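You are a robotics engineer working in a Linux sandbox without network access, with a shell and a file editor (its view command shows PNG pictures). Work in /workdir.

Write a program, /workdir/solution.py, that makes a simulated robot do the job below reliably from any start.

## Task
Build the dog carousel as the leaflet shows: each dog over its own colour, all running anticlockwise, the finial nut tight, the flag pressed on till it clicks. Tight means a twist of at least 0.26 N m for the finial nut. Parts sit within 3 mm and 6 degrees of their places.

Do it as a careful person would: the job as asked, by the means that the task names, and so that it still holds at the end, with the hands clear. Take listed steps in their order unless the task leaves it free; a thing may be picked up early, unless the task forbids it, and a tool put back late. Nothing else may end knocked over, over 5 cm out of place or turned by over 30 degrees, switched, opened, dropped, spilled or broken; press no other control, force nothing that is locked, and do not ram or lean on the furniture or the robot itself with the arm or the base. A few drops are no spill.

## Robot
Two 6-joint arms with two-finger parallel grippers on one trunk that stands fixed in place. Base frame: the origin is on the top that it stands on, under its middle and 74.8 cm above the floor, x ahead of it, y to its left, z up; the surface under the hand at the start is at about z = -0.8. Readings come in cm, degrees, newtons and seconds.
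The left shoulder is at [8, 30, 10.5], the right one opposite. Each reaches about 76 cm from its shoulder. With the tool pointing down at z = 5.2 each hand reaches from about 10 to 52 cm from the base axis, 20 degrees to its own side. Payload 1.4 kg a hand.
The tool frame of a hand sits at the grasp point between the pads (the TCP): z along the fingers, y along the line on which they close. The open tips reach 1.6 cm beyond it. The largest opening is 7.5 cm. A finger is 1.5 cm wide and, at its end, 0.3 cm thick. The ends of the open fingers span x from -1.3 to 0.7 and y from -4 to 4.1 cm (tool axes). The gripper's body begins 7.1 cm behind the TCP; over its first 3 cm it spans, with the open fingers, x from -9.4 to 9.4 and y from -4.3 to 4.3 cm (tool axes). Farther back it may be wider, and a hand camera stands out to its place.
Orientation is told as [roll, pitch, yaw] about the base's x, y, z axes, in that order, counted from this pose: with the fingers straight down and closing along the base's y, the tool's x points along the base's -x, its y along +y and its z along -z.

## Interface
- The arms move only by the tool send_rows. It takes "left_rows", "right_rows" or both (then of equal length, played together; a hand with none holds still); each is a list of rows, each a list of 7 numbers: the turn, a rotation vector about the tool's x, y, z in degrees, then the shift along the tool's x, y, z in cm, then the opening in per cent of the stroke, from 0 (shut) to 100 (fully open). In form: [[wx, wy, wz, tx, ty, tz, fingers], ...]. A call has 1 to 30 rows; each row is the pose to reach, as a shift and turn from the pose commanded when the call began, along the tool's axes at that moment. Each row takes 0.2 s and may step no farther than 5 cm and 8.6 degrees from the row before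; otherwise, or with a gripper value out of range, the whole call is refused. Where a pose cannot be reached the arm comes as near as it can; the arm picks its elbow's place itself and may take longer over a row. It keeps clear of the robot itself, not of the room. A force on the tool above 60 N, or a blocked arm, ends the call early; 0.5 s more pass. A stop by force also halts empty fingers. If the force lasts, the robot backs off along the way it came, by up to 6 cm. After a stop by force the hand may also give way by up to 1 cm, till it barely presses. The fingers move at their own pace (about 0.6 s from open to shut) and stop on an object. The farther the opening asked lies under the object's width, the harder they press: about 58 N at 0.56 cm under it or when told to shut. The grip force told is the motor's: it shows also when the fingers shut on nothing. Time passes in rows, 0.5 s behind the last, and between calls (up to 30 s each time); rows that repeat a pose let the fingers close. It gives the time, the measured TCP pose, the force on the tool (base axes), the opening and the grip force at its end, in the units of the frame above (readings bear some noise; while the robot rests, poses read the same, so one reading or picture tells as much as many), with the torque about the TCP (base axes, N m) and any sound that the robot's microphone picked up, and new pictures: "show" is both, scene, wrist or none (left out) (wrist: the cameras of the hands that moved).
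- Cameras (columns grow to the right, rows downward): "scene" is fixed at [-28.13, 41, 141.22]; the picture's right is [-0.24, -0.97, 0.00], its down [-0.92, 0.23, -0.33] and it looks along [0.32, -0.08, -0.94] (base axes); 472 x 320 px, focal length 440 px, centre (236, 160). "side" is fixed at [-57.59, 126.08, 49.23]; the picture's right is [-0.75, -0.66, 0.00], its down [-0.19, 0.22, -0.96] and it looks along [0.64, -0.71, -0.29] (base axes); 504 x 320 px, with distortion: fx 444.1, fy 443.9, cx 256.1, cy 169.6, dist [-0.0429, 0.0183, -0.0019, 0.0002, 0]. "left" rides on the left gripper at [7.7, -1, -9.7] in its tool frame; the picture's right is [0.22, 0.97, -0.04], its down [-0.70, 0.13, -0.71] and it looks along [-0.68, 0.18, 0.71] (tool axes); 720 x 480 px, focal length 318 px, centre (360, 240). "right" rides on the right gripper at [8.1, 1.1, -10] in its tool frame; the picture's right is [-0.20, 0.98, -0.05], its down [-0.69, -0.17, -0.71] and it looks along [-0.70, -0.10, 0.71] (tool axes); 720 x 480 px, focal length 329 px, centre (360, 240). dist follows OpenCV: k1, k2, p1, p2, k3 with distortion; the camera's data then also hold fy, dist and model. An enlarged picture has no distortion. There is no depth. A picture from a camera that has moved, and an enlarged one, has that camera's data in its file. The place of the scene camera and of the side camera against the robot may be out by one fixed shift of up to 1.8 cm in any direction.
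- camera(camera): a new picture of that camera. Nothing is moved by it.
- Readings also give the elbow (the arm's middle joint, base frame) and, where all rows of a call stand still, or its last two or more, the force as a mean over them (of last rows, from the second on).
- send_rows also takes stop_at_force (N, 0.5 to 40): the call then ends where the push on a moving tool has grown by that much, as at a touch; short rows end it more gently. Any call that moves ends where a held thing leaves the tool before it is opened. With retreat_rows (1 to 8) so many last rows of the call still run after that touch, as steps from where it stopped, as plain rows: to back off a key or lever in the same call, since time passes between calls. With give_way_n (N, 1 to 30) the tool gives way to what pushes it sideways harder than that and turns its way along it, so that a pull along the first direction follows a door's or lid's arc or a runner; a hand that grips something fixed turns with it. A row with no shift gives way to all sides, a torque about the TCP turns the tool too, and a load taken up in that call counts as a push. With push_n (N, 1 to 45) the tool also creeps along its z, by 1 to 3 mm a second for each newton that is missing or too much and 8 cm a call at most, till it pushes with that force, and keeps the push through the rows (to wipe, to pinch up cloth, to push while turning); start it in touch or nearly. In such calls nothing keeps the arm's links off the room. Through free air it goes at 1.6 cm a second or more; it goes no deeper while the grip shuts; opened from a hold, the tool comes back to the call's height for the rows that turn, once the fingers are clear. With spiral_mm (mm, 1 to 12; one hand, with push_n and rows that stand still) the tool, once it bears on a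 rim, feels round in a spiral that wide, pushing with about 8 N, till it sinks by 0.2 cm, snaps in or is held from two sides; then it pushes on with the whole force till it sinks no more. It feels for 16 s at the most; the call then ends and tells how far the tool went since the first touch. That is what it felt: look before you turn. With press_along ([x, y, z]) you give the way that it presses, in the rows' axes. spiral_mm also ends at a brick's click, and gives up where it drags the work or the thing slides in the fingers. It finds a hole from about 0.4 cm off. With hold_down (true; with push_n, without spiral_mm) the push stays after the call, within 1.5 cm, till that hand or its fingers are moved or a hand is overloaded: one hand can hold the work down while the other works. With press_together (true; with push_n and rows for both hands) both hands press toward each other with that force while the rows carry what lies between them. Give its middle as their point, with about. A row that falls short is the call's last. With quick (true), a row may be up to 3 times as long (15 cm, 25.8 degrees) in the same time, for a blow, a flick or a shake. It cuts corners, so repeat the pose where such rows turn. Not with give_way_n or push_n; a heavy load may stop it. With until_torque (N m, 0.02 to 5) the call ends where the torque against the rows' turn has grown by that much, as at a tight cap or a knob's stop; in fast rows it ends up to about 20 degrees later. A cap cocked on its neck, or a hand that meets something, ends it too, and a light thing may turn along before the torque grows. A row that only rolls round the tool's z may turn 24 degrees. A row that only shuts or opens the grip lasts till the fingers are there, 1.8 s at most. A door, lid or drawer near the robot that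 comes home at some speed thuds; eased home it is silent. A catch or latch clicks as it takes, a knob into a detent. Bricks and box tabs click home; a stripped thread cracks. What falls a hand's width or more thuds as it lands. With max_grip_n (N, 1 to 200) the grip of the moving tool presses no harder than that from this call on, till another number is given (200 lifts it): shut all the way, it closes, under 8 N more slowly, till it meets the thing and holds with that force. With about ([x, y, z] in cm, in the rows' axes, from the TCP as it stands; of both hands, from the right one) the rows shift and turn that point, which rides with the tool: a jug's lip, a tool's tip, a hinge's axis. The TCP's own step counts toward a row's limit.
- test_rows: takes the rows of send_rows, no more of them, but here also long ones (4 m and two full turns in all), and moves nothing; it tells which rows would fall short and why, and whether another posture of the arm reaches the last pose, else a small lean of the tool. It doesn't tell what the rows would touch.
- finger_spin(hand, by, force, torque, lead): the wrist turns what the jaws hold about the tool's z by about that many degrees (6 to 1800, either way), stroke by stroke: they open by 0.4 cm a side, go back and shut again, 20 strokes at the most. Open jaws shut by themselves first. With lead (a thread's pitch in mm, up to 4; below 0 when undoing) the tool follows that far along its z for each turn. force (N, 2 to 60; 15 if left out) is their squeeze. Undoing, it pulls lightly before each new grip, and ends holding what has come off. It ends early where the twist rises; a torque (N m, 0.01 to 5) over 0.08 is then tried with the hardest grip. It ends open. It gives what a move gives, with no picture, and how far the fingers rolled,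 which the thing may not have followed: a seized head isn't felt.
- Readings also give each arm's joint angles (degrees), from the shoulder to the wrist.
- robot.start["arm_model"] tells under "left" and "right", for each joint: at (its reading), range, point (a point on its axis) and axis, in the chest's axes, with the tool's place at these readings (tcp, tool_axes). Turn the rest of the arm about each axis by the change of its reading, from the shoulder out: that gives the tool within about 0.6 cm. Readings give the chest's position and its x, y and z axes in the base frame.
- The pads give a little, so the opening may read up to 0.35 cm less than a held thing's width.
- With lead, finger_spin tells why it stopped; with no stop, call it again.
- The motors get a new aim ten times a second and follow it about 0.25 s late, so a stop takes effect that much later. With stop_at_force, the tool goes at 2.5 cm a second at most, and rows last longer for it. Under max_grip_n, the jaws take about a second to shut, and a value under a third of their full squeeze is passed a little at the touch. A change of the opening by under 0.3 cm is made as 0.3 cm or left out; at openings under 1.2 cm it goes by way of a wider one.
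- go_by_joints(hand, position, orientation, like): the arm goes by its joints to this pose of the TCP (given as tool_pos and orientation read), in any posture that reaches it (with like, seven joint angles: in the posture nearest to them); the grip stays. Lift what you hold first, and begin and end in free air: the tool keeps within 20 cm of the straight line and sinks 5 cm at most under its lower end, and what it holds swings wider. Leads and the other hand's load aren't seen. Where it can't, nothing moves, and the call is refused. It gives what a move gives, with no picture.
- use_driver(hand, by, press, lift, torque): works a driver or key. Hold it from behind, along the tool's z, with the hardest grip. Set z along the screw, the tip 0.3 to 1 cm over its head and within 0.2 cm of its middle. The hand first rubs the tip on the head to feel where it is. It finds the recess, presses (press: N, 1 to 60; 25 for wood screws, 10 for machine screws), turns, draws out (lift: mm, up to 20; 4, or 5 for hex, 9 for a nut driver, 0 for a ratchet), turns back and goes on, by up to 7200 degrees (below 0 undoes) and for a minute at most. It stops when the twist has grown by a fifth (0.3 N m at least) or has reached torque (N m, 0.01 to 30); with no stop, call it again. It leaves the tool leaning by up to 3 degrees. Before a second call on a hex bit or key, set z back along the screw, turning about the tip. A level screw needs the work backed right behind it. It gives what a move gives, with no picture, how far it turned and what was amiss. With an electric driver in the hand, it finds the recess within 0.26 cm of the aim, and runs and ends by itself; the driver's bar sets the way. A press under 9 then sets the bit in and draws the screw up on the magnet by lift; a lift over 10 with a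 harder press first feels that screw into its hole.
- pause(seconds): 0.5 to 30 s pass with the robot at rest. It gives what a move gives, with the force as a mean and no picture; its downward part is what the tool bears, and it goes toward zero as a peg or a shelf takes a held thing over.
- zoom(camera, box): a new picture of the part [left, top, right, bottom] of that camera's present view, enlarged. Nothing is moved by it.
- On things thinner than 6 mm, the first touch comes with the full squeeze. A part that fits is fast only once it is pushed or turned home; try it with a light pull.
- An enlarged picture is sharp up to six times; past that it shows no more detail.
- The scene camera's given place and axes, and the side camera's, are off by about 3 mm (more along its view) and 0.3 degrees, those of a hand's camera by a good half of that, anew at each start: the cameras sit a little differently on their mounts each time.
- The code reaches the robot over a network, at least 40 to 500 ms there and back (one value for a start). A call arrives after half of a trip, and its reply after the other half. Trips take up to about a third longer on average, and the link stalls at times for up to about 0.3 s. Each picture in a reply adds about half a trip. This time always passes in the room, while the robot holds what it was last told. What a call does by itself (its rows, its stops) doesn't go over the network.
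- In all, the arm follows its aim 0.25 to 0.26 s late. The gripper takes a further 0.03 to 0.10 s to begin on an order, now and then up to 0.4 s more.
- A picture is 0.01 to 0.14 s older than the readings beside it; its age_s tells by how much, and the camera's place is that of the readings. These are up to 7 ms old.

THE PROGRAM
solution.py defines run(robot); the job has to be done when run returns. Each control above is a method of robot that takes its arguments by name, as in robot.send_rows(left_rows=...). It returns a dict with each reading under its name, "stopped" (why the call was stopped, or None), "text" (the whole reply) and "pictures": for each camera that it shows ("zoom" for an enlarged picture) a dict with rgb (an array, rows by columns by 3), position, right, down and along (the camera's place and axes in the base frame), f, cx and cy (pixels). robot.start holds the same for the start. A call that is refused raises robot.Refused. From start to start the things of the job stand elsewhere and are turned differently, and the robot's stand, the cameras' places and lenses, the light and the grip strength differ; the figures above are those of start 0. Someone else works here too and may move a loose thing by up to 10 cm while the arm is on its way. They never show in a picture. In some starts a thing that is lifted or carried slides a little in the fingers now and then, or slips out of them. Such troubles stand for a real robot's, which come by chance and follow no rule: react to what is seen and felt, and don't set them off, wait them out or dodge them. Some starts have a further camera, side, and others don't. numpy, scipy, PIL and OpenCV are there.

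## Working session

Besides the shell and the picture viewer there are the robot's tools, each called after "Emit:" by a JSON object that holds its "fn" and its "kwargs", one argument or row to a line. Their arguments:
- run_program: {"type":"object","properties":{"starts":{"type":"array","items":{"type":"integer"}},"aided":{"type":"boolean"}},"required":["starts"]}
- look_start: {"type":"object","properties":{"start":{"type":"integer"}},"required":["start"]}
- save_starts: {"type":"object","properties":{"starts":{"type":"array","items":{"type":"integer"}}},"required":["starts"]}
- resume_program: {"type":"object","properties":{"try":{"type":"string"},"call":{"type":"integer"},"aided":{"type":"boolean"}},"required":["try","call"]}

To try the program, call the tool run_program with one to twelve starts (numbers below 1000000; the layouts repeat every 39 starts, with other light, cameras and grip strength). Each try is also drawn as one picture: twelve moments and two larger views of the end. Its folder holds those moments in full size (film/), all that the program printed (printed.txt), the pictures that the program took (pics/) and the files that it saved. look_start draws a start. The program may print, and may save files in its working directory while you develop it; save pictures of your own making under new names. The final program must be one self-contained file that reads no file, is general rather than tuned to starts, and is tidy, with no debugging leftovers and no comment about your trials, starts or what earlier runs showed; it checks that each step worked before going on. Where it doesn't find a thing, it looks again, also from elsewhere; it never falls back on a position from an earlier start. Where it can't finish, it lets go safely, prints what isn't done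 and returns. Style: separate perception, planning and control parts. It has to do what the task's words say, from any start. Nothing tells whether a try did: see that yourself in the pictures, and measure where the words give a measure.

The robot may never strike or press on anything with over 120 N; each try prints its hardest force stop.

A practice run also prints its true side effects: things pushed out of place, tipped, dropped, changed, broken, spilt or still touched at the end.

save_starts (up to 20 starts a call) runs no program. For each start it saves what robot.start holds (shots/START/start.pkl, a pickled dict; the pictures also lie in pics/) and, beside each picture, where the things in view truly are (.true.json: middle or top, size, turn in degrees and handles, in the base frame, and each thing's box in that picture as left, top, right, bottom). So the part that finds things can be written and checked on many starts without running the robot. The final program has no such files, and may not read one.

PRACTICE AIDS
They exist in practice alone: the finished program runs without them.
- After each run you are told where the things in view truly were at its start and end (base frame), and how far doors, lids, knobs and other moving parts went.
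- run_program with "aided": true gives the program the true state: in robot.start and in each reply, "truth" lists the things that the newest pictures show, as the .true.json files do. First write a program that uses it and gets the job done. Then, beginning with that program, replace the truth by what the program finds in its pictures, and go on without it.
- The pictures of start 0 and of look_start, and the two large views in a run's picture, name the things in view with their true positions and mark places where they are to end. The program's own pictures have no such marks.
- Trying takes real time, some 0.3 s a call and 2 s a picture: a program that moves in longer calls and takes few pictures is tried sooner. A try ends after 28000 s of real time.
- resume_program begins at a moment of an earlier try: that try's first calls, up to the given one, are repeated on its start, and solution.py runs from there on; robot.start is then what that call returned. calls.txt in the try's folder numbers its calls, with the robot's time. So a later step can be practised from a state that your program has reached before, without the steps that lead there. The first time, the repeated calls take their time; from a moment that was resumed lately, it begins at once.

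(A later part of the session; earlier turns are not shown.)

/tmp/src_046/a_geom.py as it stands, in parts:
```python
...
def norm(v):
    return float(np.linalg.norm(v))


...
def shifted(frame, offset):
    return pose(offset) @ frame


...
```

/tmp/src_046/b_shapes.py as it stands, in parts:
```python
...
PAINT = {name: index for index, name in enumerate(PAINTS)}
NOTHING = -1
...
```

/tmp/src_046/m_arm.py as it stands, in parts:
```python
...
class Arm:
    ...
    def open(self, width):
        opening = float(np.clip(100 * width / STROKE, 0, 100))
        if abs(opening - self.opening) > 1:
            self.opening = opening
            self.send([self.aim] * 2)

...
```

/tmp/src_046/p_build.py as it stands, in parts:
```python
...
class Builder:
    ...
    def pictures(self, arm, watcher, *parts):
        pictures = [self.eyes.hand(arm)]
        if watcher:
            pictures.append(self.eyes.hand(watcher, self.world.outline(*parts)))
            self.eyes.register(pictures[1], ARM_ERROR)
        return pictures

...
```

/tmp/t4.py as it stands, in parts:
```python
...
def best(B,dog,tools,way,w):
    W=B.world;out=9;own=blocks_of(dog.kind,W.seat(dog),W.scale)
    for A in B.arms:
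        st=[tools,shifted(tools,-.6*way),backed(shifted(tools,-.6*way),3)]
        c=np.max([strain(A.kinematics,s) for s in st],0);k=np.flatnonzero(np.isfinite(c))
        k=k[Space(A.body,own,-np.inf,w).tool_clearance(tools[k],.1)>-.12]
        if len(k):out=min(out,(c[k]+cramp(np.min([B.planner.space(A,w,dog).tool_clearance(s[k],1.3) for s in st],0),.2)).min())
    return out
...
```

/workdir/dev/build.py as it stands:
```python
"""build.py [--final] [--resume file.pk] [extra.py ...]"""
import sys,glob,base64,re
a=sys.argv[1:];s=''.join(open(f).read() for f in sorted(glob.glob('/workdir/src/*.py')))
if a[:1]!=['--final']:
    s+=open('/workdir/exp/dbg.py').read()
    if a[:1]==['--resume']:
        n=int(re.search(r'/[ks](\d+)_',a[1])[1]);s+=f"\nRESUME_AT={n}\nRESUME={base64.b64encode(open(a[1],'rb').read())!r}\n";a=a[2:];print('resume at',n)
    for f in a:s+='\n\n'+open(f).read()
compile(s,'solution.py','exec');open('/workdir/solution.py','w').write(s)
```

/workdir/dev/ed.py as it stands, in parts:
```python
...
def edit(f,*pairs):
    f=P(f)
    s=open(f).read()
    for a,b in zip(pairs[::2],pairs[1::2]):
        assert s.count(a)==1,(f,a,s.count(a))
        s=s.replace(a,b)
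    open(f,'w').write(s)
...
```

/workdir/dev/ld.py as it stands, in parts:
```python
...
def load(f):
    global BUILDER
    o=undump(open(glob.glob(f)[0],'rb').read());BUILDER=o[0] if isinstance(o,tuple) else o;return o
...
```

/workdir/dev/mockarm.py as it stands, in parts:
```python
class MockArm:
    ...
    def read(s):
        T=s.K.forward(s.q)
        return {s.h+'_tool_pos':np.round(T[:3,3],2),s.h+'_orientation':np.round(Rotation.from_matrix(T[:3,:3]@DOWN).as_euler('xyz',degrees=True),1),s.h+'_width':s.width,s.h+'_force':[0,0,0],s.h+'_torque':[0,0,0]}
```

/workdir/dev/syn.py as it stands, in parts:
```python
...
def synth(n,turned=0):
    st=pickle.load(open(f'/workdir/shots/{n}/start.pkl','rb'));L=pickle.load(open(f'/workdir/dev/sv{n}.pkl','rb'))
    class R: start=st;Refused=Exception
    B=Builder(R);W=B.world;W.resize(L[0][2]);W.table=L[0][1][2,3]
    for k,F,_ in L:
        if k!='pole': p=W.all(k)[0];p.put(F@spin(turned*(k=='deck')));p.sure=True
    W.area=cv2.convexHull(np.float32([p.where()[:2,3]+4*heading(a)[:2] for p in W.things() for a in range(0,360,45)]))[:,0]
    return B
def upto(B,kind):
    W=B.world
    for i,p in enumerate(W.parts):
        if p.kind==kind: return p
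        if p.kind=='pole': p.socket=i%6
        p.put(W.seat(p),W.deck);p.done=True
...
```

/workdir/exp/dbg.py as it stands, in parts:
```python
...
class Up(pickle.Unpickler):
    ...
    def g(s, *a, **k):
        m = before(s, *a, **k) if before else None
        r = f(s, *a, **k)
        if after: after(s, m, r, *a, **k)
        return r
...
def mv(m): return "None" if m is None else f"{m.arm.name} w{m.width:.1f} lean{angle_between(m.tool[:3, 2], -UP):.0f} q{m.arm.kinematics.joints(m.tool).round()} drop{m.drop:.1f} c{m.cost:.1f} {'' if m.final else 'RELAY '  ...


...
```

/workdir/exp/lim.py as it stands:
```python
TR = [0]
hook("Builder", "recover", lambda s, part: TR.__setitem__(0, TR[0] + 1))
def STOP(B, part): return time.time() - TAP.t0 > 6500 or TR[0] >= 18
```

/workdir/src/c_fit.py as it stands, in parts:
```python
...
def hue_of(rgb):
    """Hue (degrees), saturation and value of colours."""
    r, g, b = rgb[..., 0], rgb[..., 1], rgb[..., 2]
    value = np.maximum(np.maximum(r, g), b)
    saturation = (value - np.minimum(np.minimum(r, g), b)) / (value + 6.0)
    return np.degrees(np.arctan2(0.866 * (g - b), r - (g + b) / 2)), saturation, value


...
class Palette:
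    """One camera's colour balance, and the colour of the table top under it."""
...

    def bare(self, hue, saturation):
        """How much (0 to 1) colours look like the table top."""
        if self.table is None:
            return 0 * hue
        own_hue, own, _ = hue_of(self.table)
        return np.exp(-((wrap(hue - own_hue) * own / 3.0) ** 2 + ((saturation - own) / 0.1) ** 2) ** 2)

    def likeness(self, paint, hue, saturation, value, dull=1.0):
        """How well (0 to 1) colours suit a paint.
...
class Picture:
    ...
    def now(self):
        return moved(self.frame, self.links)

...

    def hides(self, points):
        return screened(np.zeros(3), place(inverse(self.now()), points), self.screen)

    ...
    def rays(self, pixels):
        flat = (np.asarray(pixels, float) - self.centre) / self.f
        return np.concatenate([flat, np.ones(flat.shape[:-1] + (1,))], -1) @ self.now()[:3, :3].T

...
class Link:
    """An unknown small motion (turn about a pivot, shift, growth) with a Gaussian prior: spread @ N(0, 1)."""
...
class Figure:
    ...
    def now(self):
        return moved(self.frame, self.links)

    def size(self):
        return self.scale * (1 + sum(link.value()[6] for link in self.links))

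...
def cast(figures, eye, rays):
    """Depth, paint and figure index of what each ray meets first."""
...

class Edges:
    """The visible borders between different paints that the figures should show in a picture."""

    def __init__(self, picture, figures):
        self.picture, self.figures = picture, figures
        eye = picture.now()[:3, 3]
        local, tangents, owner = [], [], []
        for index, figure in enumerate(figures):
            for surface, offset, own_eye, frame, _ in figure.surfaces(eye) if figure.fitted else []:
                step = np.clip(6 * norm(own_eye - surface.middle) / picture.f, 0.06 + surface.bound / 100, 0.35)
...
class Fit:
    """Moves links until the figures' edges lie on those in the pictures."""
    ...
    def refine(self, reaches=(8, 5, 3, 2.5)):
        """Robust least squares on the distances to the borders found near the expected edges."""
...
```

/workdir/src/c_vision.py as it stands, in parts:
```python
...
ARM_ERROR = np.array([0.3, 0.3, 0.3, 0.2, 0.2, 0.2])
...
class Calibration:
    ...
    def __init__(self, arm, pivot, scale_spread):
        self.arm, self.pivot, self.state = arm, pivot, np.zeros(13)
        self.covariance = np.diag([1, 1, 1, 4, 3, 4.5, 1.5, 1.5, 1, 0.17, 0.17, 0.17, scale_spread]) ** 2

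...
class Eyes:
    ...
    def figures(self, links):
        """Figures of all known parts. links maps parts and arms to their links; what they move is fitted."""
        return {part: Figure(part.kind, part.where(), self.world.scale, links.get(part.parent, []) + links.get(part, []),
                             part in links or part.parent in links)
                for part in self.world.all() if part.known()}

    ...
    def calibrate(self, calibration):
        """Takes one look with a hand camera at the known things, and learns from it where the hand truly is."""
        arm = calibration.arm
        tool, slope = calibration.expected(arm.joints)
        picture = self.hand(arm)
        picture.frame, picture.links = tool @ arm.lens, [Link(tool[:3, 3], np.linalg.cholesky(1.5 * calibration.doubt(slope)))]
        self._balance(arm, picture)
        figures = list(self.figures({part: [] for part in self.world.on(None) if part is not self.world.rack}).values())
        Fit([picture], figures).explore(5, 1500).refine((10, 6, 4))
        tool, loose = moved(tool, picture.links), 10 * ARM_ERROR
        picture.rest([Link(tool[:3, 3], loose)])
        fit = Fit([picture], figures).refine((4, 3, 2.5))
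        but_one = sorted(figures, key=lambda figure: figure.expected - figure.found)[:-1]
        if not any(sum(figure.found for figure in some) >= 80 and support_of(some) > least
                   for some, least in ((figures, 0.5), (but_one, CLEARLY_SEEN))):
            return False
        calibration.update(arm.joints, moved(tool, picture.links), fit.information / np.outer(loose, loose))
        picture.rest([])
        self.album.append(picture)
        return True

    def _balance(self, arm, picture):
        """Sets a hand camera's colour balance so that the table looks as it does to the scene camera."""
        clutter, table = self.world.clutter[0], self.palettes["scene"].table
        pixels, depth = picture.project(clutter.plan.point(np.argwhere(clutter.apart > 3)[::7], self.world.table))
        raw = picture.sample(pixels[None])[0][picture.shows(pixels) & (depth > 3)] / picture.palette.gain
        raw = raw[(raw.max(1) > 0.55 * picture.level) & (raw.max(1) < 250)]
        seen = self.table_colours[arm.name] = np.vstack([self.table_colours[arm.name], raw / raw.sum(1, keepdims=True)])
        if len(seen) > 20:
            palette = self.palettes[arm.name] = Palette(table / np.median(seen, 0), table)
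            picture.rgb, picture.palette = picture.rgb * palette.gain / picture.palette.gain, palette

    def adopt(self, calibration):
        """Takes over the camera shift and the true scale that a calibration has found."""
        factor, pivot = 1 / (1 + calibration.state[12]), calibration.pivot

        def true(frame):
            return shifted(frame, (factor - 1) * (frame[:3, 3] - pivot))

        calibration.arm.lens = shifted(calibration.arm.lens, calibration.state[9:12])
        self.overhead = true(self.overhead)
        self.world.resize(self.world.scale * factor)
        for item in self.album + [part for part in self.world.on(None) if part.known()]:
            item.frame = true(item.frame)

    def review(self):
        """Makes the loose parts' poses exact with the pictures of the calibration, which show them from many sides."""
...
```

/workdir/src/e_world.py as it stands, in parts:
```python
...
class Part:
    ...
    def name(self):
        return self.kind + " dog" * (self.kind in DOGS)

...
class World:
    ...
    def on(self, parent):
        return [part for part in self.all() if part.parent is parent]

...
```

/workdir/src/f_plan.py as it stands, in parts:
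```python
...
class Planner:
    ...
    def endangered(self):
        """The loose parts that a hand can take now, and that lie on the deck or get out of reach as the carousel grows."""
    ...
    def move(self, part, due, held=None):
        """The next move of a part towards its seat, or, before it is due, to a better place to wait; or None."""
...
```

```bash
cd /workdir && export OMP_NUM_THREADS=1 && cat > /tmp/t1.py <<'E'
exec(open('/workdir/dev/ld.py').read())
def colours(album, figures):
    C,Pn=[],[]
    for p in album:
        px=np.mgrid[2:p.size[0]:5,2:p.size[1]:5].reshape(2,-1).T; eye,rays=p.now()[:3,3],p.rays(px)
        d,pa,_=cast(figures,eye,rays); k=np.flatnonzero(pa!=NOTHING); k=k[~p.hides(eye+d[k,None]*rays[k])]
        C.append(np.c_[p.raw[px[k,1],px[k,0]],np.full(len(k),p.level)]);Pn.append(pa[k])
    return np.vstack(C),np.concatenate(Pn)
def supports(B,album):
    S=collections.defaultdict(lambda:np.zeros(2))
    for p in album:
        p.links=[Link(p.frame[:3,3],ARM_ERROR*.3)]
        F=B.eyes.figures({q:[] for q in B.world.on(None)});Fit([p],list(F.values())).refine((3,2.5));p.links=[]
        for q,f in F.items():S[q.kind]+=(f.found,f.expected)
    return S
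for n in (65,60,11,30,24,5):
    B=load(f'/workdir/runs/047_start{n}/k*_end.pk');E=B.eyes;album=E.album
    for p in album:p.raw=p.rgb;p.rgb=p.raw*p.palette.gain
    say0=say;say=lambda *a:None;shot=lambda *a:None;E.review()
    for arm in B.arms:
        A=[p for p in album if abs(p.f-E.cameras[arm.name]['f'])<1e-3];pal=E.palettes[arm.name]
        for p in A:p.palette=pal;p.rgb=p.raw*pal.gain
        C,Pn=colours(A,list(E.figures({}).values()));S0=supports(B,A)
        names=[k for k in ('purple','blue','teal','green','pink','cream','yellow','orange','red','gold','wine') if (Pn==PAINT[k]).sum()>20]
        D={k:C[Pn==PAINT[k]][::(Pn==PAINT[k]).sum()//300+1] for k in names}
        def merit(g):
            t=0
            for k,c in D.items():
                h,s,v=hue_of(c[:,:3]*g);t+=Palette().likeness(PAINT[k],h,s,v/c[:,3]).mean()
            return t/len(D)
        R=np.arange(-.3,.31,.03);best=max(itertools.product(R,R),key=lambda x:merit(pal.gain*np.exp([x[0],0,x[1]]))-.5*(x[0]**2+x[1]**2))
        f=np.exp([best[0],0,best[1]]);new=Palette(pal.gain*f,pal.table*f)
        print(n,arm.name[0],np.round(best,2),f'{merit(pal.gain):.2f}>{merit(new.gain):.2f}',*[f"{k[:3]}{h:.0f}/{s*100:.0f}" for k in names[:6] for h,s,v in [hue_of(np.median(D[k][:,:3],0)*pal.gain)]])
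        for p in A:p.palette=new;p.rgb=p.raw*new.gain
        S1=supports(B,A);print('    ',*[f"{k[:3]}{100*S0[k][0]/S0[k][1]:.0f}{100*(S1[k][0]/S1[k][1]-S0[k][0]/S0[k][1]):+.0f}" for k in S0 if S0[k][1]>20])
E
python3 /tmp/t1.py
```

```text
65 l [-0.09  0.15] 0.63>0.78 pur-70/40 blu-141/50 tea173/56 gre104/41 pin-3/45 cre38/31
     dec90+3 rac74+0 foo93+1 col77-0 pol47+19 blu85+6 gre68+12 yel87+2 ora83+2 red92+0 pur58+23 cei95+1 roo77+4 nut87+2 fla71+3
65 r [-0.12  0.21] 0.54>0.78 pur-41/38 blu-138/47 tea156/47 gre112/39 pin3/43 cre39/34
     dec91+5 rac80+1 foo89+0 col66+2 pol38+32 blu89+7 gre91+3 yel90+2 ora93+3 red89+2 pur1+83 cei90+2 roo95+3 nut88-5 fla49-1
60 l [-0.06  0.03] 0.79>0.83 pur-86/44 blu-143/55 tea176/52 gre115/39 pin-18/39 cre42/22
     dec89+1 rac84-3 foo89-1 col73+0 pol74-0 blu96+1 gre80+2 yel87+1 ora90+3 red96+0 pur75+7 cei90+0 roo92+0 nut90+0 fla62+4
60 r [-0.09  0.06] 0.64>0.69 pur-61/39 blu-133/53 tea175/42 gre85/42 pin-12/40 cre39/21
     dec80+3 rac86-11 foo82-22 col53-3 pol46+4 blu89+3 gre49+3 yel89+2 ora93+0 red87+1 pur36+11 cei87-1 roo84-0 nut89-3 fla49+4
11 l [-0.09  0.06] 0.73>0.81 pur-84/43 blu-142/55 tea167/54 gre113/43 pin-12/42 cre36/24
     dec94-1 rac62+1 foo93+0 col71-0 pol57+11 blu69+8 gre78+4 yel92+2 ora91+2 red94+1 pur68+14 cei96-0 roo89+1 nut85+0 fla49+4
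11 r [-0.12  0.09] 0.66>0.81 pur-71/38 blu-142/51 tea161/52 gre104/40 pin-9/41 cre37/27
     dec93+1 rac80+2 foo92-0 col68-1 pol58+7 blu91+5 gre70+9 yel92+1 ora84+4 red97-1 pur63+24 cei94-1 roo93+1 nut90+1 fla67+11
30 l [-0.06  0.12] 0.75>0.86 pur-77/35 blu-144/52 tea166/53 gre115/41 pin-8/40 cre50/26
     dec95-0 rac69+1 foo83-1 col77+1 pol58+16 blu83+3 gre89+3 yel88+1 ora97+0 red92-0 pur77+9 cei93+0 roo91+1 fla66+6
30 r [-0.06  0.12] 0.73>0.83 pur-81/41 blu-142/48 tea167/54 gre113/44 pin-9/40 cre49/26
     dec93+1 rac82-0 foo71-6 col73+1 pol48+20 blu82+3 gre87+3 yel94+1 ora95+1 red95-0 pur52+27 cei96+0 roo80+4 fla37+15
24 l [-0.06 -0.  ] 0.84>0.85 pur-93/47 blu-140/58 tea-178/52 gre123/37 pin-16/38 cre39/16
     dec95-0 rac84+0 foo93+0 col74+0 pol74+1 blu90+1 gre88+2 yel91+1 ora96-7 red96+0 pur83+0 cei90-0 roo89+0 nut92+0 fla82+0
24 r [-0.06  0.03] 0.82>0.85 pur-91/42 blu-144/56 tea175/52 gre120/38 pin-14/39 cre45/17
     dec94-0 rac78-2 foo92-0 col73+0 pol62+2 blu87+1 gre90+0 yel97-1 ora98-0 red99+0 pur84+2 cei92-1 roo94+0 nut93-0 fla84+2
5 l [-0.06  0.03] 0.76>0.80 pur-82/43 blu-137/55 tea178/49 gre120/33 pin-18/43 cre36/23
     dec91+1 rac81-2 foo86-22 col78-1 pol77+3 blu81+3 gre77+3 yel91+0 ora82+3 red93+0 pur62+14 cei94-0 roo84+2 nut87+1 fla63+2
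5 r [-0.09  0.06] 0.68>0.76 pur-77/42 blu-134/45 tea177/39 gre111/34 pin-14/41 cre32/25
     dec93+1 rac87-0 foo95-0 col62-0 pol52+2 blu64+9 gre79+4 yel86+3 ora92+1 red87+2 pur63+17 cei90+0 roo85+3 nut84-0 fla31+8
```

```bash
cd /workdir && export OMP_NUM_THREADS=1 && grep -c "_tune" src/c_vision.py; python3 - <<'E'
exec(open('dev/ed.py').read())
edit('c_fit.py','''    def hides(self, points):
''','''    def rebalance(self, palette):
        self.rgb, self.palette = self.rgb * palette.gain / self.palette.gain, palette

    def hides(self, points):
''',
'''    def bare(self, hue, saturation):
''','''    def tuned(self, swatches):
        """The palette near this one under which colours of known paints suit them best."""
        def merit(tint):
            seen = {paint: hue_of(colours * np.exp(tint)) for paint, colours in swatches.items()}
            return np.mean([Palette().likeness(paint, hue, saturation, 1.0).mean()
                            for paint, (hue, saturation, _) in seen.items()]) - 0.6 * norm(tint) ** 2

        steps = np.linspace(-0.3, 0.3, 21)
        factor = np.exp(max(itertools.product(steps, [0], steps), key=merit))
        return Palette(self.gain * factor, None if self.table is None else self.table * factor)

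    def bare(self, hue, saturation):
''',
'''class Edges:
''','''def swatches_of(pictures, figures):
    """For each paint some of the colours in which the pictures show it."""
    colours, paints = [], []
    for picture in pictures:
        pixels = np.mgrid[2:picture.size[0]:5, 2:picture.size[1]:5].reshape(2, -1).T
        eye, rays = picture.now()[:3, 3], picture.rays(pixels)
        depth, paint, _ = cast(figures, eye, rays)
        shown = np.flatnonzero(paint != NOTHING)
        shown = shown[~picture.hides(eye + depth[shown, None] * rays[shown])]
        colours.append(picture.rgb[pixels[shown, 1], pixels[shown, 0]])
        paints.append(paint[shown])
    colours, paints = np.vstack(colours), np.concatenate(paints)
    return {paint: colours[paints == paint][::count // 300 + 1] for paint, count in enumerate(np.bincount(paints)) if count > 20}


class Edges:
''')
edit('c_vision.py','''        self.arm, self.pivot, self.state = arm, pivot, np.zeros(13)
''','''        self.arm, self.pivot, self.state, self.pictures = arm, pivot, np.zeros(13), []
''',
'''        self.album.append(picture)
''','''        calibration.pictures.append(picture)
''',
'''            palette = self.palettes[arm.name] = Palette(table / np.median(seen, 0), table)
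            picture.rgb, picture.palette = picture.rgb * palette.gain / picture.palette.gain, palette
''','''            self.palettes[arm.name] = Palette(table / np.median(seen, 0), table)
            picture.rebalance(self.palettes[arm.name])

    def _tune(self, arm, pictures):
        """Refines a hand camera's colour balance by the paints of the things in its pictures."""
        for picture in pictures:
            picture.rebalance(self.palettes[arm.name])
        self.palettes[arm.name] = self.palettes[arm.name].tuned(swatches_of(pictures, list(self.figures({}).values())))
        for picture in pictures:
            picture.rebalance(self.palettes[arm.name])
''',
'''        """Takes over the camera shift and the true scale that a calibration has found."""
''','''        """Takes over the colour balance, the camera shift and the true scale that a calibration has found."""
''',
'''        calibration.arm.lens = shifted(''','''        self._tune(calibration.arm, calibration.pictures)
        self.album += calibration.pictures
        calibration.arm.lens = shifted(''')
E
cat > /tmp/t2.py <<'E'
exec(open('/tmp/t1.py').read().split('for n in (65')[0])
for n in (65,60,11,30,24,5):
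    B=load(f'/workdir/runs/047_start{n}/k*_end.pk');E=B.eyes;album=E.album
    for p in album:p.raw=p.rgb;p.rgb=p.raw*p.palette.gain
    say=lambda *a:None;shot=lambda *a:None;E.review()
    for arm in B.arms:
        A=[p for p in album if abs(p.f-E.cameras[arm.name]['f'])<1e-3];pal=E.palettes[arm.name]
        for p in A:p.rebalance(pal)
        S0=supports(B,A);t=time.time();E._tune(arm,A);t=time.time()-t;g=np.log(E.palettes[arm.name].gain/pal.gain)
        S1=supports(B,A);print(n,arm.name[0],(g-g[1])[::2],f'{t:.1f}s',A[0].rgb.dtype,*[f"{k[:3]}{100*S0[k][0]/S0[k][1]:.0f}{d:+.0f}" for k in S0 if S0[k][1]>20 and abs(d:=100*(S1[k][0]/S1[k][1]-S0[k][0]/S0[k][1]))>4])
E
python3 /tmp/t2.py
```

```text
0
65 l [-0.09  0.15] 0.5s float32 pol47+19 blu85+6 gre68+12 pur58+23 roo77+4
65 r [-0.09  0.21] 0.5s float32 dec91+5 pol38+31 blu89+7 pur1+81 nut88-4
60 l [-0.06  0.03] 0.5s float32 pur75+7
60 r [-0.06  0.06] 0.5s float32 rac86-9 foo82-16 pur36+10
11 l [-0.09  0.06] 0.5s float32 pol57+11 blu69+8 gre78+4 pur68+14 fla49+4
11 r [-0.09  0.09] 0.5s float32 pol58+7 blu91+4 gre70+8 ora84+4 pur63+23 fla67+12
30 l [-0.06  0.12] 0.5s float32 pol58+16 pur77+9 fla66+6
30 r [-0.06  0.12] 0.5s float32 foo71-6 pol48+20 pur52+27 fla37+15
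24 l [-0.03  0.  ] 0.5s float32
24 r [-0.03  0.03] 0.5s float32
5 l [-0.06  0.03] 0.5s float32 foo86-22 pur62+14
5 r [-0.09  0.06] 0.5s float32 blu64+9 gre79+4 pur63+17 fla31+8
```

```bash
cd /workdir && export OMP_NUM_THREADS=1 && grep -c "_tune\|riders" src/c_vision.py src/e_world.py && cat dev/syn.py | cut -c1-200 && cat > /tmp/t3.py <<'E'
exec(open('/workdir/dev/syn.py').read())
for n in (24,3,7):
    for kind in ('orange','red','purple'):
        B=synth(n);p=upto(B,kind);t=time.time();m=B.planner.move(p,True);print(n,kind,mv(m),m.final,f'{time.time()-t:.1f}s',[q.kind for q in B.planner.endangered()])
E
timeout 300 python3 /tmp/t3.py 2>&1 | tail -12; python3 dev/build.py exp/lim.py
```

```text
src/c_vision.py:2
src/e_world.py:1
exec(open('/workdir/dev/why.py').read())
def synth(n,turned=0):
    st=pickle.load(open(f'/workdir/shots/{n}/start.pkl','rb'));L=pickle.load(open(f'/workdir/dev/sv{n}.pkl','rb'))
    class R: start=st;Refused=Exception
    B=Builder(R);W=B.world;W.resize(L[0][2]);W.table=L[0][1][2,3]
    for k,F,_ in L:
        if k!='pole': p=W.all(k)[0];p.put(F@spin(turned*(k=='deck')));p.sure=True
    W.area=cv2.convexHull(np.float32([p.where()[:2,3]+4*heading(a)[:2] for p in W.things() for a in range(0,360,45)]))[:,0]
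    return B
def upto(B,kind):
    W=B.world
    for i,p in enumerate(W.parts):
        if p.kind==kind: return p
        if p.kind=='pole': p.socket=i%6
        p.put(W.seat(p),W.deck);p.done=True
SV=[0,1,3,4,6,9,11,25,31,44,55,70,119]
Traceback (most recent call last):
  File "/tmp/t3.py", line 4, in <module>
    B=synth(n);p=upto(B,kind);t=time.time();m=B.planner.move(p,True);print(n,kind,mv(m),m.final,f'{time.time()-t:.1f}s',[q.kind for q in B.planner.endangered()])
  File "<string>", line 3, in synth
FileNotFoundError: [Errno 2] No such file or directory: '/workdir/dev/sv24.pkl'
```

```bash
cd /workdir && export OMP_NUM_THREADS=1 && sed -i 's/(24,3,7)/(25,3,31)/' /tmp/t3.py && timeout 300 python3 /tmp/t3.py 2>&1 | tail -12; python3 dev/build.py exp/lim.py; rm -f runs/047_*/k*.pk; wc -l solution.py
```

```text
25 orange left w4.6 lean34 q[-63. -30. 151.  32.  68. -36.] drop1.3 c4.7  True 0.8s []
25 red left w1.1 lean16 q[-62. -20. 143.  60. 106. 102.] drop2.6 c3.0  True 0.7s []
25 purple left w1.1 lean10 q[  0. -16. 141.  59.  99. 112.] drop2.6 c3.3  True 0.7s []
3 orange left w1.2 lean2 q[ -5.  -9. 138.  50.  88. 109.] drop0.0 c0.9 RELAY [30.69 26.31 -0.4 ]y6 False 2.4s []
3 red left w4.8 lean34 q[-30. -16. 142.  40. 122.  66.] drop1.4 c4.9  True 0.6s []
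3 purple left w1.2 lean22 q[-28. -29. 150.  46. 108.  53.] drop2.7 c2.8  True 0.6s []
31 orange left w1.1 lean16 q[ 73.  33.  85.  49.  81. -34.] drop2.6 c2.2  True 0.8s []
31 red right w1.1 lean20 q[ 66. -14. 148.  62. 102. -36.] drop0.0 c3.1 RELAY [15.06 -4.84 -0.3 ]y-105 False 4.1s []
31 purple right w1.1 lean34 q[ 73. -24. 150.  30.  65. -44.] drop3.3 c4.6  True 3.5s []
3337 solution.py
```

Emit:
{"fn": "run_program", "kwargs": {
  "starts": [63,67,68,69,70,71,72,73,103],
  "aided": true
}}

```text
start 63: the program ran to its end; ended at 2803 s after 1651 calls; force stops 0; side effects: carousel flag is still touched; picture: runs/048_start63/film.png
truly, at the start (base frame, cm): carousel deck middle [36.5, 5.0, 8.9], turned -67.0 degrees; column foot middle [48.7, 13.1, 0.0], turned 44.0 degrees; carousel column middle [17.2, 21.3, 4.2], turned -156.0 degrees; carousel ceiling middle [39.4, 29.3, 1.0], turned -74.0 degrees; striped carousel roof middle [37.7, -16.9, 1.9], turned 28.0 degrees; carousel pole middle [21.0, 26.5, 5.7], turned -79.0 degrees; red card dog middle [22.8, -1.6, 0.9], turned 88.0 degrees; carousel pole middle [22.0, 22.9, 5.7], turned -119.0 degrees; orange card dog middle [5.6, -9.7, 0.9], turned 84.0 degrees; carousel pole middle [22.9, 19.3, 5.7], turned -148.0 degrees; yellow card dog middle [10.4, -3.2, 0.9], turned 22.0 degrees; carousel pole middle [24.6, 27.4, 5.7], turned 27.0 degrees; green card dog middle [19.2, 11.4, 0.9], turned -59.0 degrees; carousel pole middle [25.6, 23.8, 5.7], turned -36.0 degrees; blue card dog middle [27.4, 12.4, 0.9], turned 180.0 degrees; carousel pole middle [26.5, 20.2, 5.7], turned -111.0 degrees
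truly, at the end (base frame, cm): carousel deck middle [36.5, 4.8, 8.9], turned -65.0 degrees; column foot middle [36.5, 4.8, 2.1], turned 23.0 degrees; carousel column middle [36.5, 4.8, 7.3], turned 150.0 degrees; carousel ceiling middle [36.5, 4.8, 12.4], turned -109.0 degrees; striped carousel roof middle [36.5, 4.8, 14.8], turned 52.0 degrees; carousel pole middle [31.9, 8.0, 5.8], turned 141.0 degrees; red card dog middle [31.4, 2.3, 4.6], turned -64.0 degrees; carousel pole middle [36.8, 10.4, 5.8], turned -61.0 degrees; orange card dog middle [36.4, -0.8, 4.6], turned -3.0 degrees; carousel pole middle [36.3, -0.7, 5.8], turned -167.0 degrees; yellow card dog middle [41.3, 1.9, 4.6], turned 53.0 degrees; carousel pole middle [31.4, 2.4, 5.8], turned -66.0 degrees; green card dog middle [41.4, 7.5, 4.6], turned 116.0 degrees; carousel pole middle [41.4, 7.4, 5.8], turned -8.0 degrees; blue card dog middle [36.6, 10.4, 4.6], turned 175.0 degrees; carousel pole middle [41.2, 1.8, 5.8], turned -117.0 degrees
Trying again: the right arm was stopped
Trying again: the right arm was stopped
Trying again: the right arm has no free way
Trying again: the right arm has no free way
Trying again: the right arm has no free way
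Trying again: the right arm has no free way
Trying again: the right arm has no free way
Trying again: the right arm has no free way
Trying again: the right arm has no free way
Trying again: the right arm has no free way
Trying again: the right arm has no free way
Trying again: the right arm has no free way
Trying again: the right arm has no free way
Trying again: the right arm has no free way
Trying again: the right arm has no free way
Trying again: the right arm has no free way
Giving up: the flag could not be mounted
Not done: mounting the flag
calls 1651 wall 3902 cpu 629 MB 426

start 67: the program ran to its end; ended at 3395 s after 1902 calls; force stops 0; side effects: none; picture: runs/048_start67/film.png
truly, at the start (base frame, cm): carousel deck middle [34.4, 40.1, 8.4], turned 98.0 degrees; carousel column middle [45.4, 38.9, 3.9], turned -13.0 degrees; carousel ceiling middle [40.6, 57.6, 0.8], turned -102.0 degrees; striped carousel roof middle [41.1, 25.2, 1.7], turned -65.0 degrees; carousel pole middle [27.4, 61.9, 5.4], turned -79.0 degrees; red card dog middle [15.1, 15.9, 0.7], turned 156.0 degrees; carousel pole middle [26.2, 58.6, 5.4], turned 104.0 degrees; orange card dog middle [20.0, 15.6, 0.7], turned 79.0 degrees; carousel pole middle [25.1, 55.2, 5.4], turned 126.0 degrees; yellow card dog middle [23.7, 32.8, 0.7], turned 14.0 degrees; carousel pole middle [30.8, 60.8, 5.4], turned 109.0 degrees; green card dog middle [22.4, 38.8, 0.7], turned -33.0 degrees; carousel pole middle [29.6, 57.4, 5.4], turned -169.0 degrees; blue card dog middle [18.0, 9.2, 0.7], turned 135.0 degrees; carousel pole middle [28.5, 54.0, 5.4], turned -52.0 degrees; purple card dog middle [12.6, 42.2, 0.7], turned -103.0 degrees
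truly, at the end (base frame, cm): carousel deck middle [34.4, 40.1, 8.4], turned 98.0 degrees; column foot middle [34.3, 40.1, 1.9], turned 67.0 degrees; carousel column middle [34.3, 40.1, 6.9], turned -5.0 degrees; carousel ceiling middle [40.6, 57.6, 0.8], turned -102.0 degrees; striped carousel roof middle [41.1, 25.2, 1.7], turned -65.0 degrees; carousel pole middle [37.6, 35.8, 5.4], turned -160.0 degrees; red card dog middle [16.9, 50.4, 1.4], turned -84.0 degrees; carousel pole middle [29.0, 39.4, 5.4], turned 56.0 degrees; orange card dog middle [36.1, 45.1, 4.3], turned 158.0 degrees; carousel pole middle [36.3, 45.0, 5.4], turned 92.0 degrees; yellow card dog middle [31.0, 44.2, 4.3], turned -142.0 degrees; carousel pole middle [31.1, 44.3, 5.4], turned 135.0 degrees; green card dog middle [29.0, 39.2, 4.3], turned -84.0 degrees; carousel pole middle [32.5, 35.0, 5.4], turned -173.0 degrees; blue card dog middle [32.7, 34.9, 4.3], turned -23.0 degrees; carousel pole middle [39.7, 40.8, 5.4], turned -104.0 degrees
Trying again: the red dog is not where it was
Trying again: the red dog is not to be found
Trying again: the red dog is not to be found
Trying again: the red dog is not to be found
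Trying again: the red dog is not to be found
Trying again: the red dog is not seen over its place
Trying again: the red dog is not seen over its place
Trying again: the red dog is not where it was
Trying again: the red dog is not to be found
Trying again: the red dog is not to be found
Trying again: the red dog is not to be found
Trying again: the red dog is not to be found
Trying again: the red dog is not to be found
Giving up: the red dog could not be mounted
Not done: mounting the red dog, mounting the purple dog, mounting the ceiling, mounting the roof, mounting the nut, mounting the flag, getting the finial nut tight
calls 1902 wall 3227 cpu 491 MB 598

start 68: the simulator could not run this start; take another

start 69: the program ran to its end; ended at 2683 s after 1577 calls; force stops 0; side effects: none; picture: runs/048_start69/film.png
truly, at the start (base frame, cm): carousel deck middle [39.1, 21.8, 9.3], turned -104.0 degrees; column foot middle [15.9, 25.3, 0.4], turned -14.0 degrees; carousel column middle [28.6, 22.4, 4.6], turned -65.0 degrees; carousel ceiling middle [42.8, -2.7, 1.5], turned -117.0 degrees; striped carousel roof middle [54.6, 40.3, 2.4], turned 94.0 degrees; carousel pole middle [29.0, 43.8, 6.2], turned -31.0 degrees; red card dog middle [30.1, 6.6, 1.4], turned -105.0 degrees; carousel pole middle [30.4, 40.4, 6.2], turned -55.0 degrees; orange card dog middle [14.0, 1.6, 1.4], turned -91.0 degrees; carousel pole middle [31.8, 37.0, 6.2], turned 68.0 degrees; yellow card dog middle [52.6, 11.1, 1.4], turned -122.0 degrees; carousel pole middle [32.4, 45.2, 6.2], turned -160.0 degrees; green card dog middle [25.7, 13.6, 1.4], turned -123.0 degrees; carousel pole middle [33.8, 41.8, 6.2], turned 68.0 degrees; blue card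 dog middle [23.8, 27.2, 1.4], turned -126.0 degrees; carousel pole middle [35.2, 38.3, 6.2], turned -85.0 degrees
truly, at the end (base frame, cm): carousel deck middle [39.1, 21.8, 9.3], turned -103.0 degrees; column foot middle [39.1, 21.8, 2.6], turned -42.0 degrees; carousel column middle [39.1, 21.8, 7.7], turned -19.0 degrees; carousel ceiling middle [39.1, 21.8, 12.8], turned -85.0 degrees; striped carousel roof middle [39.1, 21.8, 15.1], turned 65.0 degrees; carousel pole middle [42.9, 25.8, 6.3], turned -95.0 degrees; red card dog middle [33.7, 22.9, 5.0], turned -101.0 degrees; carousel pole middle [33.7, 23.0, 6.3], turned -89.0 degrees; orange card dog middle [35.5, 17.7, 5.0], turned -42.0 degrees; carousel pole middle [35.4, 17.8, 6.3], turned 19.0 degrees; yellow card dog middle [40.9, 16.6, 5.0], turned 17.0 degrees; carousel pole middle [44.5, 20.7, 6.3], turned 135.0 degrees; green card dog middle [44.6, 20.8, 5.0], turned 77.0 degrees; carousel pole middle [37.5, 27.1, 6.3], turned 96.0 degrees; blue card dog middle [42.8, 25.9, 5.0], turned 137.0 degrees; carousel pole middle [40.8, 16.5, 6.3], turned -89.0 degrees
The carousel is built.
calls 1577 wall 3762 cpu 605 MB 426

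start 70: the program ran to its end; ended at 2844 s after 1665 calls; force stops 0; side effects: none; picture: runs/048_start70/film.png
truly, at the start (base frame, cm): carousel deck middle [35.8, -0.1, 8.7], turned -105.0 degrees; column foot middle [4.0, 12.6, 0.2], turned 38.0 degrees; carousel column middle [26.5, 20.1, 4.2], turned -148.0 degrees; carousel ceiling middle [47.0, 18.3, 1.2], turned -95.0 degrees; striped carousel roof middle [37.9, -17.9, 2.0], turned -104.0 degrees; carousel pole middle [31.4, 18.0, 5.7], turned 27.0 degrees; red card dog middle [14.6, -27.3, 1.1], turned -76.0 degrees; carousel pole middle [30.6, 14.6, 5.7], turned 129.0 degrees; orange card dog middle [17.9, -12.5, 1.1], turned -108.0 degrees; carousel pole middle [29.9, 11.1, 5.7], turned -66.0 degrees; yellow card dog middle [19.0, 4.8, 1.1], turned -154.0 degrees; carousel pole middle [34.9, 17.2, 5.7], turned 116.0 degrees; green card dog middle [21.1, -5.1, 1.1], turned -136.0 degrees; carousel pole middle [34.1, 13.8, 5.7], turned 59.0 degrees; blue card dog middle [25.0, -15.8, 1.1], turned -177.0 degrees; carousel pole middle [33.3, 10.3, 5.7], turned 155.0 degrees
truly, at the end (base frame, cm): carousel deck middle [35.7, -0.2, 8.7], turned -103.0 degrees; column foot middle [35.7, -0.2, 2.2], turned -111.0 degrees; carousel column middle [35.7, -0.2, 7.2], turned 170.0 degrees; carousel ceiling middle [35.7, -0.2, 12.0], turned -123.0 degrees; striped carousel roof middle [35.7, -0.2, 14.3], turned -73.0 degrees; carousel pole middle [41.0, -1.1, 5.8], turned -78.0 degrees; red card dog middle [30.4, 0.6, 4.6], turned -103.0 degrees; carousel pole middle [32.3, -4.3, 5.8], turned 52.0 degrees; orange card dog middle [32.4, -4.4, 4.6], turned -44.0 degrees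; carousel pole middle [37.5, -5.2, 5.8], turned -37.0 degrees; yellow card dog middle [37.7, -5.2, 4.6], turned 17.0 degrees; carousel pole middle [39.0, 3.9, 5.8], turned 133.0 degrees; green card dog middle [41.0, -1.0, 4.6], turned 79.0 degrees; carousel pole middle [34.1, 4.8, 5.8], turned 74.0 degrees; blue card dog middle [38.9, 4.0, 4.6], turned 139.0 degrees; carousel pole middle [30.4, 0.7, 5.8], turned -25.0 degrees
The carousel is built.
calls 1665 wall 4148 cpu 713 MB 485

start 71: the program ran to its end; ended at 2542 s after 1581 calls; force stops 0; side effects: none; picture: runs/048_start71/film.png
truly, at the start (base frame, cm): carousel deck middle [35.5, 24.6, 8.7], turned -27.0 degrees; column foot middle [14.4, 19.3, 0.2], turned -103.0 degrees; carousel column middle [49.5, 25.0, 4.2], turned -8.0 degrees; carousel ceiling middle [42.7, 6.2, 1.2], turned -99.0 degrees; striped carousel roof middle [45.1, 41.7, 2.0], turned -112.0 degrees; carousel pole middle [28.0, 43.9, 5.7], turned -11.0 degrees; red card dog middle [48.4, 18.1, 1.1], turned -157.0 degrees; carousel pole middle [27.0, 40.5, 5.7], turned -52.0 degrees; orange card dog middle [25.1, 8.9, 1.1], turned -156.0 degrees; carousel pole middle [26.0, 37.2, 5.7], turned -34.0 degrees; yellow card dog middle [20.2, -3.7, 1.1], turned 124.0 degrees; carousel pole middle [31.4, 42.9, 5.7], turned 124.0 degrees; green card dog middle [24.0, 33.8, 1.1], turned 174.0 degrees; carousel pole middle [30.3, 39.5, 5.7], turned 139.0 degrees; blue card dog middle [29.8, 14.3, 1.1], turned -81.0 degrees; carousel pole middle [29.3, 36.2, 5.7], turned -127.0 degrees
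truly, at the end (base frame, cm): carousel deck middle [35.1, 24.5, 8.7], turned -36.0 degrees; column foot middle [35.1, 24.5, 2.2], turned 130.0 degrees; carousel column middle [35.1, 24.5, 7.1], turned -44.0 degrees; carousel ceiling middle [35.1, 24.4, 12.0], turned -91.0 degrees; striped carousel roof middle [35.1, 24.4, 14.3], turned -148.0 degrees; carousel pole middle [37.4, 19.7, 5.8], turned -75.0 degrees; red card dog middle [32.4, 20.0, 4.6], turned -34.0 degrees; carousel pole middle [32.9, 29.3, 5.8], turned -42.0 degrees; orange card dog middle [37.5, 19.8, 4.6], turned 24.0 degrees; carousel pole middle [29.8, 24.9, 5.8], turned -67.0 degrees; yellow card dog middle [40.4, 24.3, 4.6], turned 84.0 degrees; carousel pole middle [40.4, 24.2, 5.8], turned 61.0 degrees; green card dog middle [37.8, 29.0, 4.6], turned 145.0 degrees; carousel pole middle [38.0, 28.9, 5.8], turned 120.0 degrees; blue card dog middle [32.8, 29.2, 4.6], turned -155.0 degrees; carousel pole middle [32.3, 20.1, 5.8], turned 140.0 degrees
The carousel is built.
calls 1581 wall 3623 cpu 557 MB 426

start 72: the program ran to its end; ended at 2809 s after 1778 calls; force stops 0; side effects: none; picture: runs/048_start72/film.png
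truly, at the start (base frame, cm): carousel deck middle [34.3, 20.6, 8.4], turned -67.0 degrees; column foot middle [21.7, 34.1, -0.1], turned 78.0 degrees; carousel column middle [15.3, 41.2, 3.9], turned 57.0 degrees; carousel ceiling middle [37.8, 39.2, 0.9], turned -98.0 degrees; striped carousel roof middle [44.0, 4.0, 1.7], turned -80.0 degrees; carousel pole middle [21.2, 46.5, 5.4], turned 95.0 degrees; red card dog middle [25.8, 7.8, 0.8], turned 9.0 degrees; carousel pole middle [22.6, 43.3, 5.4], turned 142.0 degrees; orange card dog middle [8.7, 16.5, 0.8], turned -145.0 degrees; carousel pole middle [24.0, 40.0, 5.4], turned -123.0 degrees; yellow card dog middle [47.1, 30.3, 0.8], turned 132.0 degrees; carousel pole middle [24.4, 47.9, 5.4], turned -16.0 degrees; green card dog middle [6.5, 8.3, 0.8], turned 178.0 degrees; carousel pole middle [25.8, 44.7, 5.4], turned 120.0 degrees; blue card dog middle [18.0, -0.4, 0.8], turned 97.0 degrees; carousel pole middle [27.2, 41.4, 5.4], turned -130.0 degrees
truly, at the end (base frame, cm): carousel deck middle [34.1, 20.4, 8.4], turned -68.0 degrees; column foot middle [34.1, 20.4, 1.9], turned -36.0 degrees; carousel column middle [34.1, 20.4, 6.9], turned -55.0 degrees; carousel ceiling middle [34.1, 20.4, 11.7], turned -150.0 degrees; striped carousel roof middle [34.1, 20.4, 14.0], turned -74.0 degrees; carousel pole middle [38.9, 22.7, 5.5], turned 3.0 degrees; red card dog middle [29.5, 18.1, 4.3], turned -66.0 degrees; carousel pole middle [29.4, 18.2, 5.5], turned -52.0 degrees; orange card dog middle [33.7, 15.3, 4.3], turned -8.0 degrees; carousel pole middle [29.8, 23.4, 5.5], turned 177.0 degrees; yellow card dog middle [38.6, 17.4, 4.3], turned 53.0 degrees; carousel pole middle [38.5, 17.4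, 5.5], turned -104.0 degrees; green card dog middle [38.9, 22.8, 4.3], turned 113.0 degrees; carousel pole middle [33.6, 15.3, 5.5], turned -1.0 degrees; blue card dog middle [34.4, 25.8, 4.3], turned 171.0 degrees; carousel pole middle [34.6, 25.7, 5.5], turned -116.0 degrees
Trying again: something has been moved
Trying again: the left arm was stopped
Trying again: the left arm was stopped
Trying again: the left arm was stopped
The carousel is built.
calls 1778 wall 4062 cpu 702 MB 426

start 73: the program ran to its end; ended at 2467 s after 1547 calls; force stops 0; side effects: none; picture: runs/048_start73/film.png
truly, at the start (base frame, cm): carousel deck middle [36.7, 35.5, 8.7], turned -106.0 degrees; column foot middle [49.9, 39.9, -0.2], turned 85.0 degrees; carousel column middle [55.0, 68.1, 4.0], turned 107.0 degrees; carousel ceiling middle [41.6, 52.3, 0.9], turned -103.0 degrees; striped carousel roof middle [45.8, 17.9, 1.7], turned -95.0 degrees; carousel pole middle [10.6, 47.3, 5.6], turned 11.0 degrees; red card dog middle [50.2, 4.1, 0.8], turned -175.0 degrees; carousel pole middle [11.1, 43.7, 5.6], turned 47.0 degrees; orange card dog middle [24.6, 26.7, 0.8], turned 95.0 degrees; carousel pole middle [11.7, 40.0, 5.6], turned -103.0 degrees; yellow card dog middle [28.6, 10.3, 0.8], turned 119.0 degrees; carousel pole middle [14.2, 47.9, 5.6], turned 54.0 degrees; green card dog middle [48.5, 32.1, 0.8], turned -90.0 degrees; carousel pole middle [14.8, 44.2, 5.6], turned -151.0 degrees; blue card dog middle [20.1, 16.5, 0.8], turned 178.0 degrees; carousel pole middle [15.4, 40.6, 5.6], turned -57.0 degrees
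truly, at the end (base frame, cm): carousel deck middle [37.1, 35.5, 8.7], turned -106.0 degrees; column foot middle [37.1, 35.5, 2.0], turned 68.0 degrees; carousel column middle [37.1, 35.4, 7.1], turned 80.0 degrees; carousel ceiling middle [37.1, 35.5, 12.2], turned -118.0 degrees; striped carousel roof middle [37.0, 35.5, 14.6], turned -67.0 degrees; carousel pole middle [41.1, 39.3, 5.7], turned -58.0 degrees; red card dog middle [31.6, 36.9, 4.4], turned -105.0 degrees; carousel pole middle [35.5, 40.8, 5.7], turned 24.0 degrees; orange card dog middle [33.1, 31.5, 4.4], turned -46.0 degrees; carousel pole middle [31.7, 37.0, 5.7], turned -112.0 degrees; yellow card dog middle [38.7, 30.2, 4.4], turned 15.0 degrees; carousel pole middle [42.4, 34.2, 5.7], turned 1.0 degrees; green card dog middle [42.5, 34.3, 4.4], turned 76.0 degrees; carousel pole middle [38.6, 30.2, 5.7], turned 98.0 degrees; blue card dog middle [41.0, 39.4, 4.4], turned 134.0 degrees; carousel pole middle [33.0, 31.6, 5.7], turned 157.0 degrees
The carousel is built.
calls 1547 wall 3511 cpu 592 MB 426

start 103: the program ran to its end; ended at 2788 s after 1606 calls; force stops 0; side effects: none; picture: runs/048_start103/film.png
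truly, at the start (base frame, cm): carousel deck middle [29.0, 53.3, 9.0], turned -67.0 degrees; column foot middle [-3.5, 67.1, 0.4], turned -49.0 degrees; carousel column middle [9.7, 64.6, 4.4], turned -125.0 degrees; carousel ceiling middle [34.8, 71.4, 1.4], turned -157.0 degrees; striped carousel roof middle [36.2, 33.3, 2.2], turned -84.0 degrees; carousel pole middle [15.5, 67.6, 5.9], turned -167.0 degrees; red card dog middle [13.0, 44.2, 1.3], turned -16.0 degrees; carousel pole middle [15.6, 64.0, 5.9], turned 177.0 degrees; orange card dog middle [19.4, 46.5, 1.3], turned -68.0 degrees; carousel pole middle [15.7, 60.4, 5.9], turned 156.0 degrees; yellow card dog middle [43.9, 46.1, 1.3], turned -89.0 degrees; carousel pole middle [19.5, 67.3, 5.9], turned -78.0 degrees; green card dog middle [4.1, 49.8, 1.3], turned -73.0 degrees; carousel pole middle [19.2, 64.1, 5.9], turned -153.0 degrees; blue card dog middle [21.9, 34.2, 1.3], turned -169.0 degrees; carousel pole middle [19.7, 60.3, 5.9], turned 53.0 degrees
truly, at the end (base frame, cm): carousel deck middle [29.0, 53.1, 9.0], turned -70.0 degrees; column foot middle [29.0, 53.1, 2.4], turned -105.0 degrees; carousel column middle [29.0, 53.1, 7.4], turned -89.0 degrees; carousel ceiling middle [29.0, 53.1, 12.4], turned -138.0 degrees; striped carousel roof middle [29.0, 53.1, 14.7], turned -61.0 degrees; carousel pole middle [29.9, 58.5, 6.0], turned 171.0 degrees; red card dog middle [23.9, 51.1, 4.9], turned -71.0 degrees; carousel pole middle [33.2, 49.9, 6.0], turned 46.0 degrees; orange card dog middle [28.4, 47.7, 4.8], turned -12.0 degrees; carousel pole middle [24.7, 56.4, 6.0], turned -156.0 degrees; yellow card dog middle [33.2, 50.1, 4.8], turned 52.0 degrees; carousel pole middle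 [23.9, 51.3, 6.0], turned -102.0 degrees; green card dog middle [33.9, 55.1, 4.9], turned 110.0 degrees; carousel pole middle [28.3, 47.8, 6.0], turned -5.0 degrees; blue card dog middle [29.7, 58.5, 4.9], turned 171.0 degrees; carousel pole middle [34.0, 55.0, 6.0], turned 71.0 degrees
Trying again: the foot is not seen in its place
Trying again: the left arm is at the end of its reach
The carousel is built.
calls 1606 wall 3957 cpu 769 MB 425
```

```bash
cd /workdir; dev/lg runs/048_start63 '.' 260 | awk '/ADVANCE flag/{f=1} f' | head -32; ls runs/048_start63/*.pk | tail -4
```

```text
1593 == ADVANCE flag 
1593 plan flag [13.63 -15.32 1.21]y-66t90.0 right w1.5 lean18 q[101. -19. 150. 58. 109. -105.] drop0.0 c8.6 
1601 _refit flag .89 n76 g1 p1 d[-. -. .54 -.11 .18 .] hand[.03 -.04 -.07]
1604 _refit flag .90 n82 g1 p1 d[-. -. -.53 -.01 .08 .] hand[. -.02 -.2]
1605 > send_rows right hand out of reach, approached as far as the arm can: row 1 (row 1: the arm would meet the robot's body; short by .5 cm and .0 degrees)
1606 !! TROUBLE the right arm was stopped
1606 out [-4.14 -1.25 2.5] [-1.04 1.5]
1607 == ADVANCE flag 
1607 plan flag [13.51 -15.06 1.21]y-66t90.0 right w1.5 lean18 q[101. -18. 149. 57. 108. -104.] drop0.0 c9.0 
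1611 _refit flag .89 n75 g1 p1 d[. -. .32 .07 -.1 .] hand[-.02 .03 -.03]
1614 _refit flag .90 n86 g1 p1 d[. . -.23 -.03 .07 .] hand[.01 -.02 -.19]
1615 > send_rows right hand out of reach, approached as far as the arm can: row 1 (row 1: the arm would meet the robot's body; short by .7 cm and .0 degrees)
1616 !! TROUBLE the right arm was stopped
1616 out [-4.13 -1.24 2.52] [-1.04 1.5]
1617 == ADVANCE flag 
1617 plan flag [13.55 -15.09 1.21]y-66t90.0 right w1.5 lean41 q[100. -22. 150. 51. 134. 70.] drop0.0 c9.4 
1622 _refit flag .86 n58 g1 p1 d[-. -. .01 .37 .02 .] hand[-.09 -. -.07]
1626 _refit flag .84 n89 g1 p1 d[. . -.03 -.27 .11 .] hand[.07 -.03 -.14]
1629 shut 1.45 51.5
1630 out [. -. 3.] [-.06 .2]
1632 !! TROUBLE the right arm has no free way
1632 out [. -. 2.] [.22 .22]
1633 == ADVANCE flag held
1633 plan flag [13.4 -14.85 9.65]y-67t90.1 right w1.5 lean42 q[100. -22. 150. 51. 134. 70.] drop0.0 c3.0 
1634 !! TROUBLE the right arm has no free way
1634 == ADVANCE flag held
1634 plan flag [13.4 -14.85 9.65]y-67t90.1 right w1.5 lean42 q[100. -22. 150. 51. 134. 70.] drop0.0 c4.5 
1635 !! TROUBLE the right arm has no free way
1635 == ADVANCE flag held
1635 plan flag [13.4 -14.85 9.65]y-67t90.1 right w1.5 lean42 q[100. -22. 150. 51. 134. 70.] drop0.0 c1.2 RELAY [12.57 -7.4 1.21]y65t90.0
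1636 !! TROUBLE the right arm has no free way
1636 == ADVANCE flag held
runs/048_start63/s1610_aim.pk
runs/048_start63/s1613_aim.pk
runs/048_start63/s1621_aim.pk
runs/048_start63/s1625_aim.pk
```

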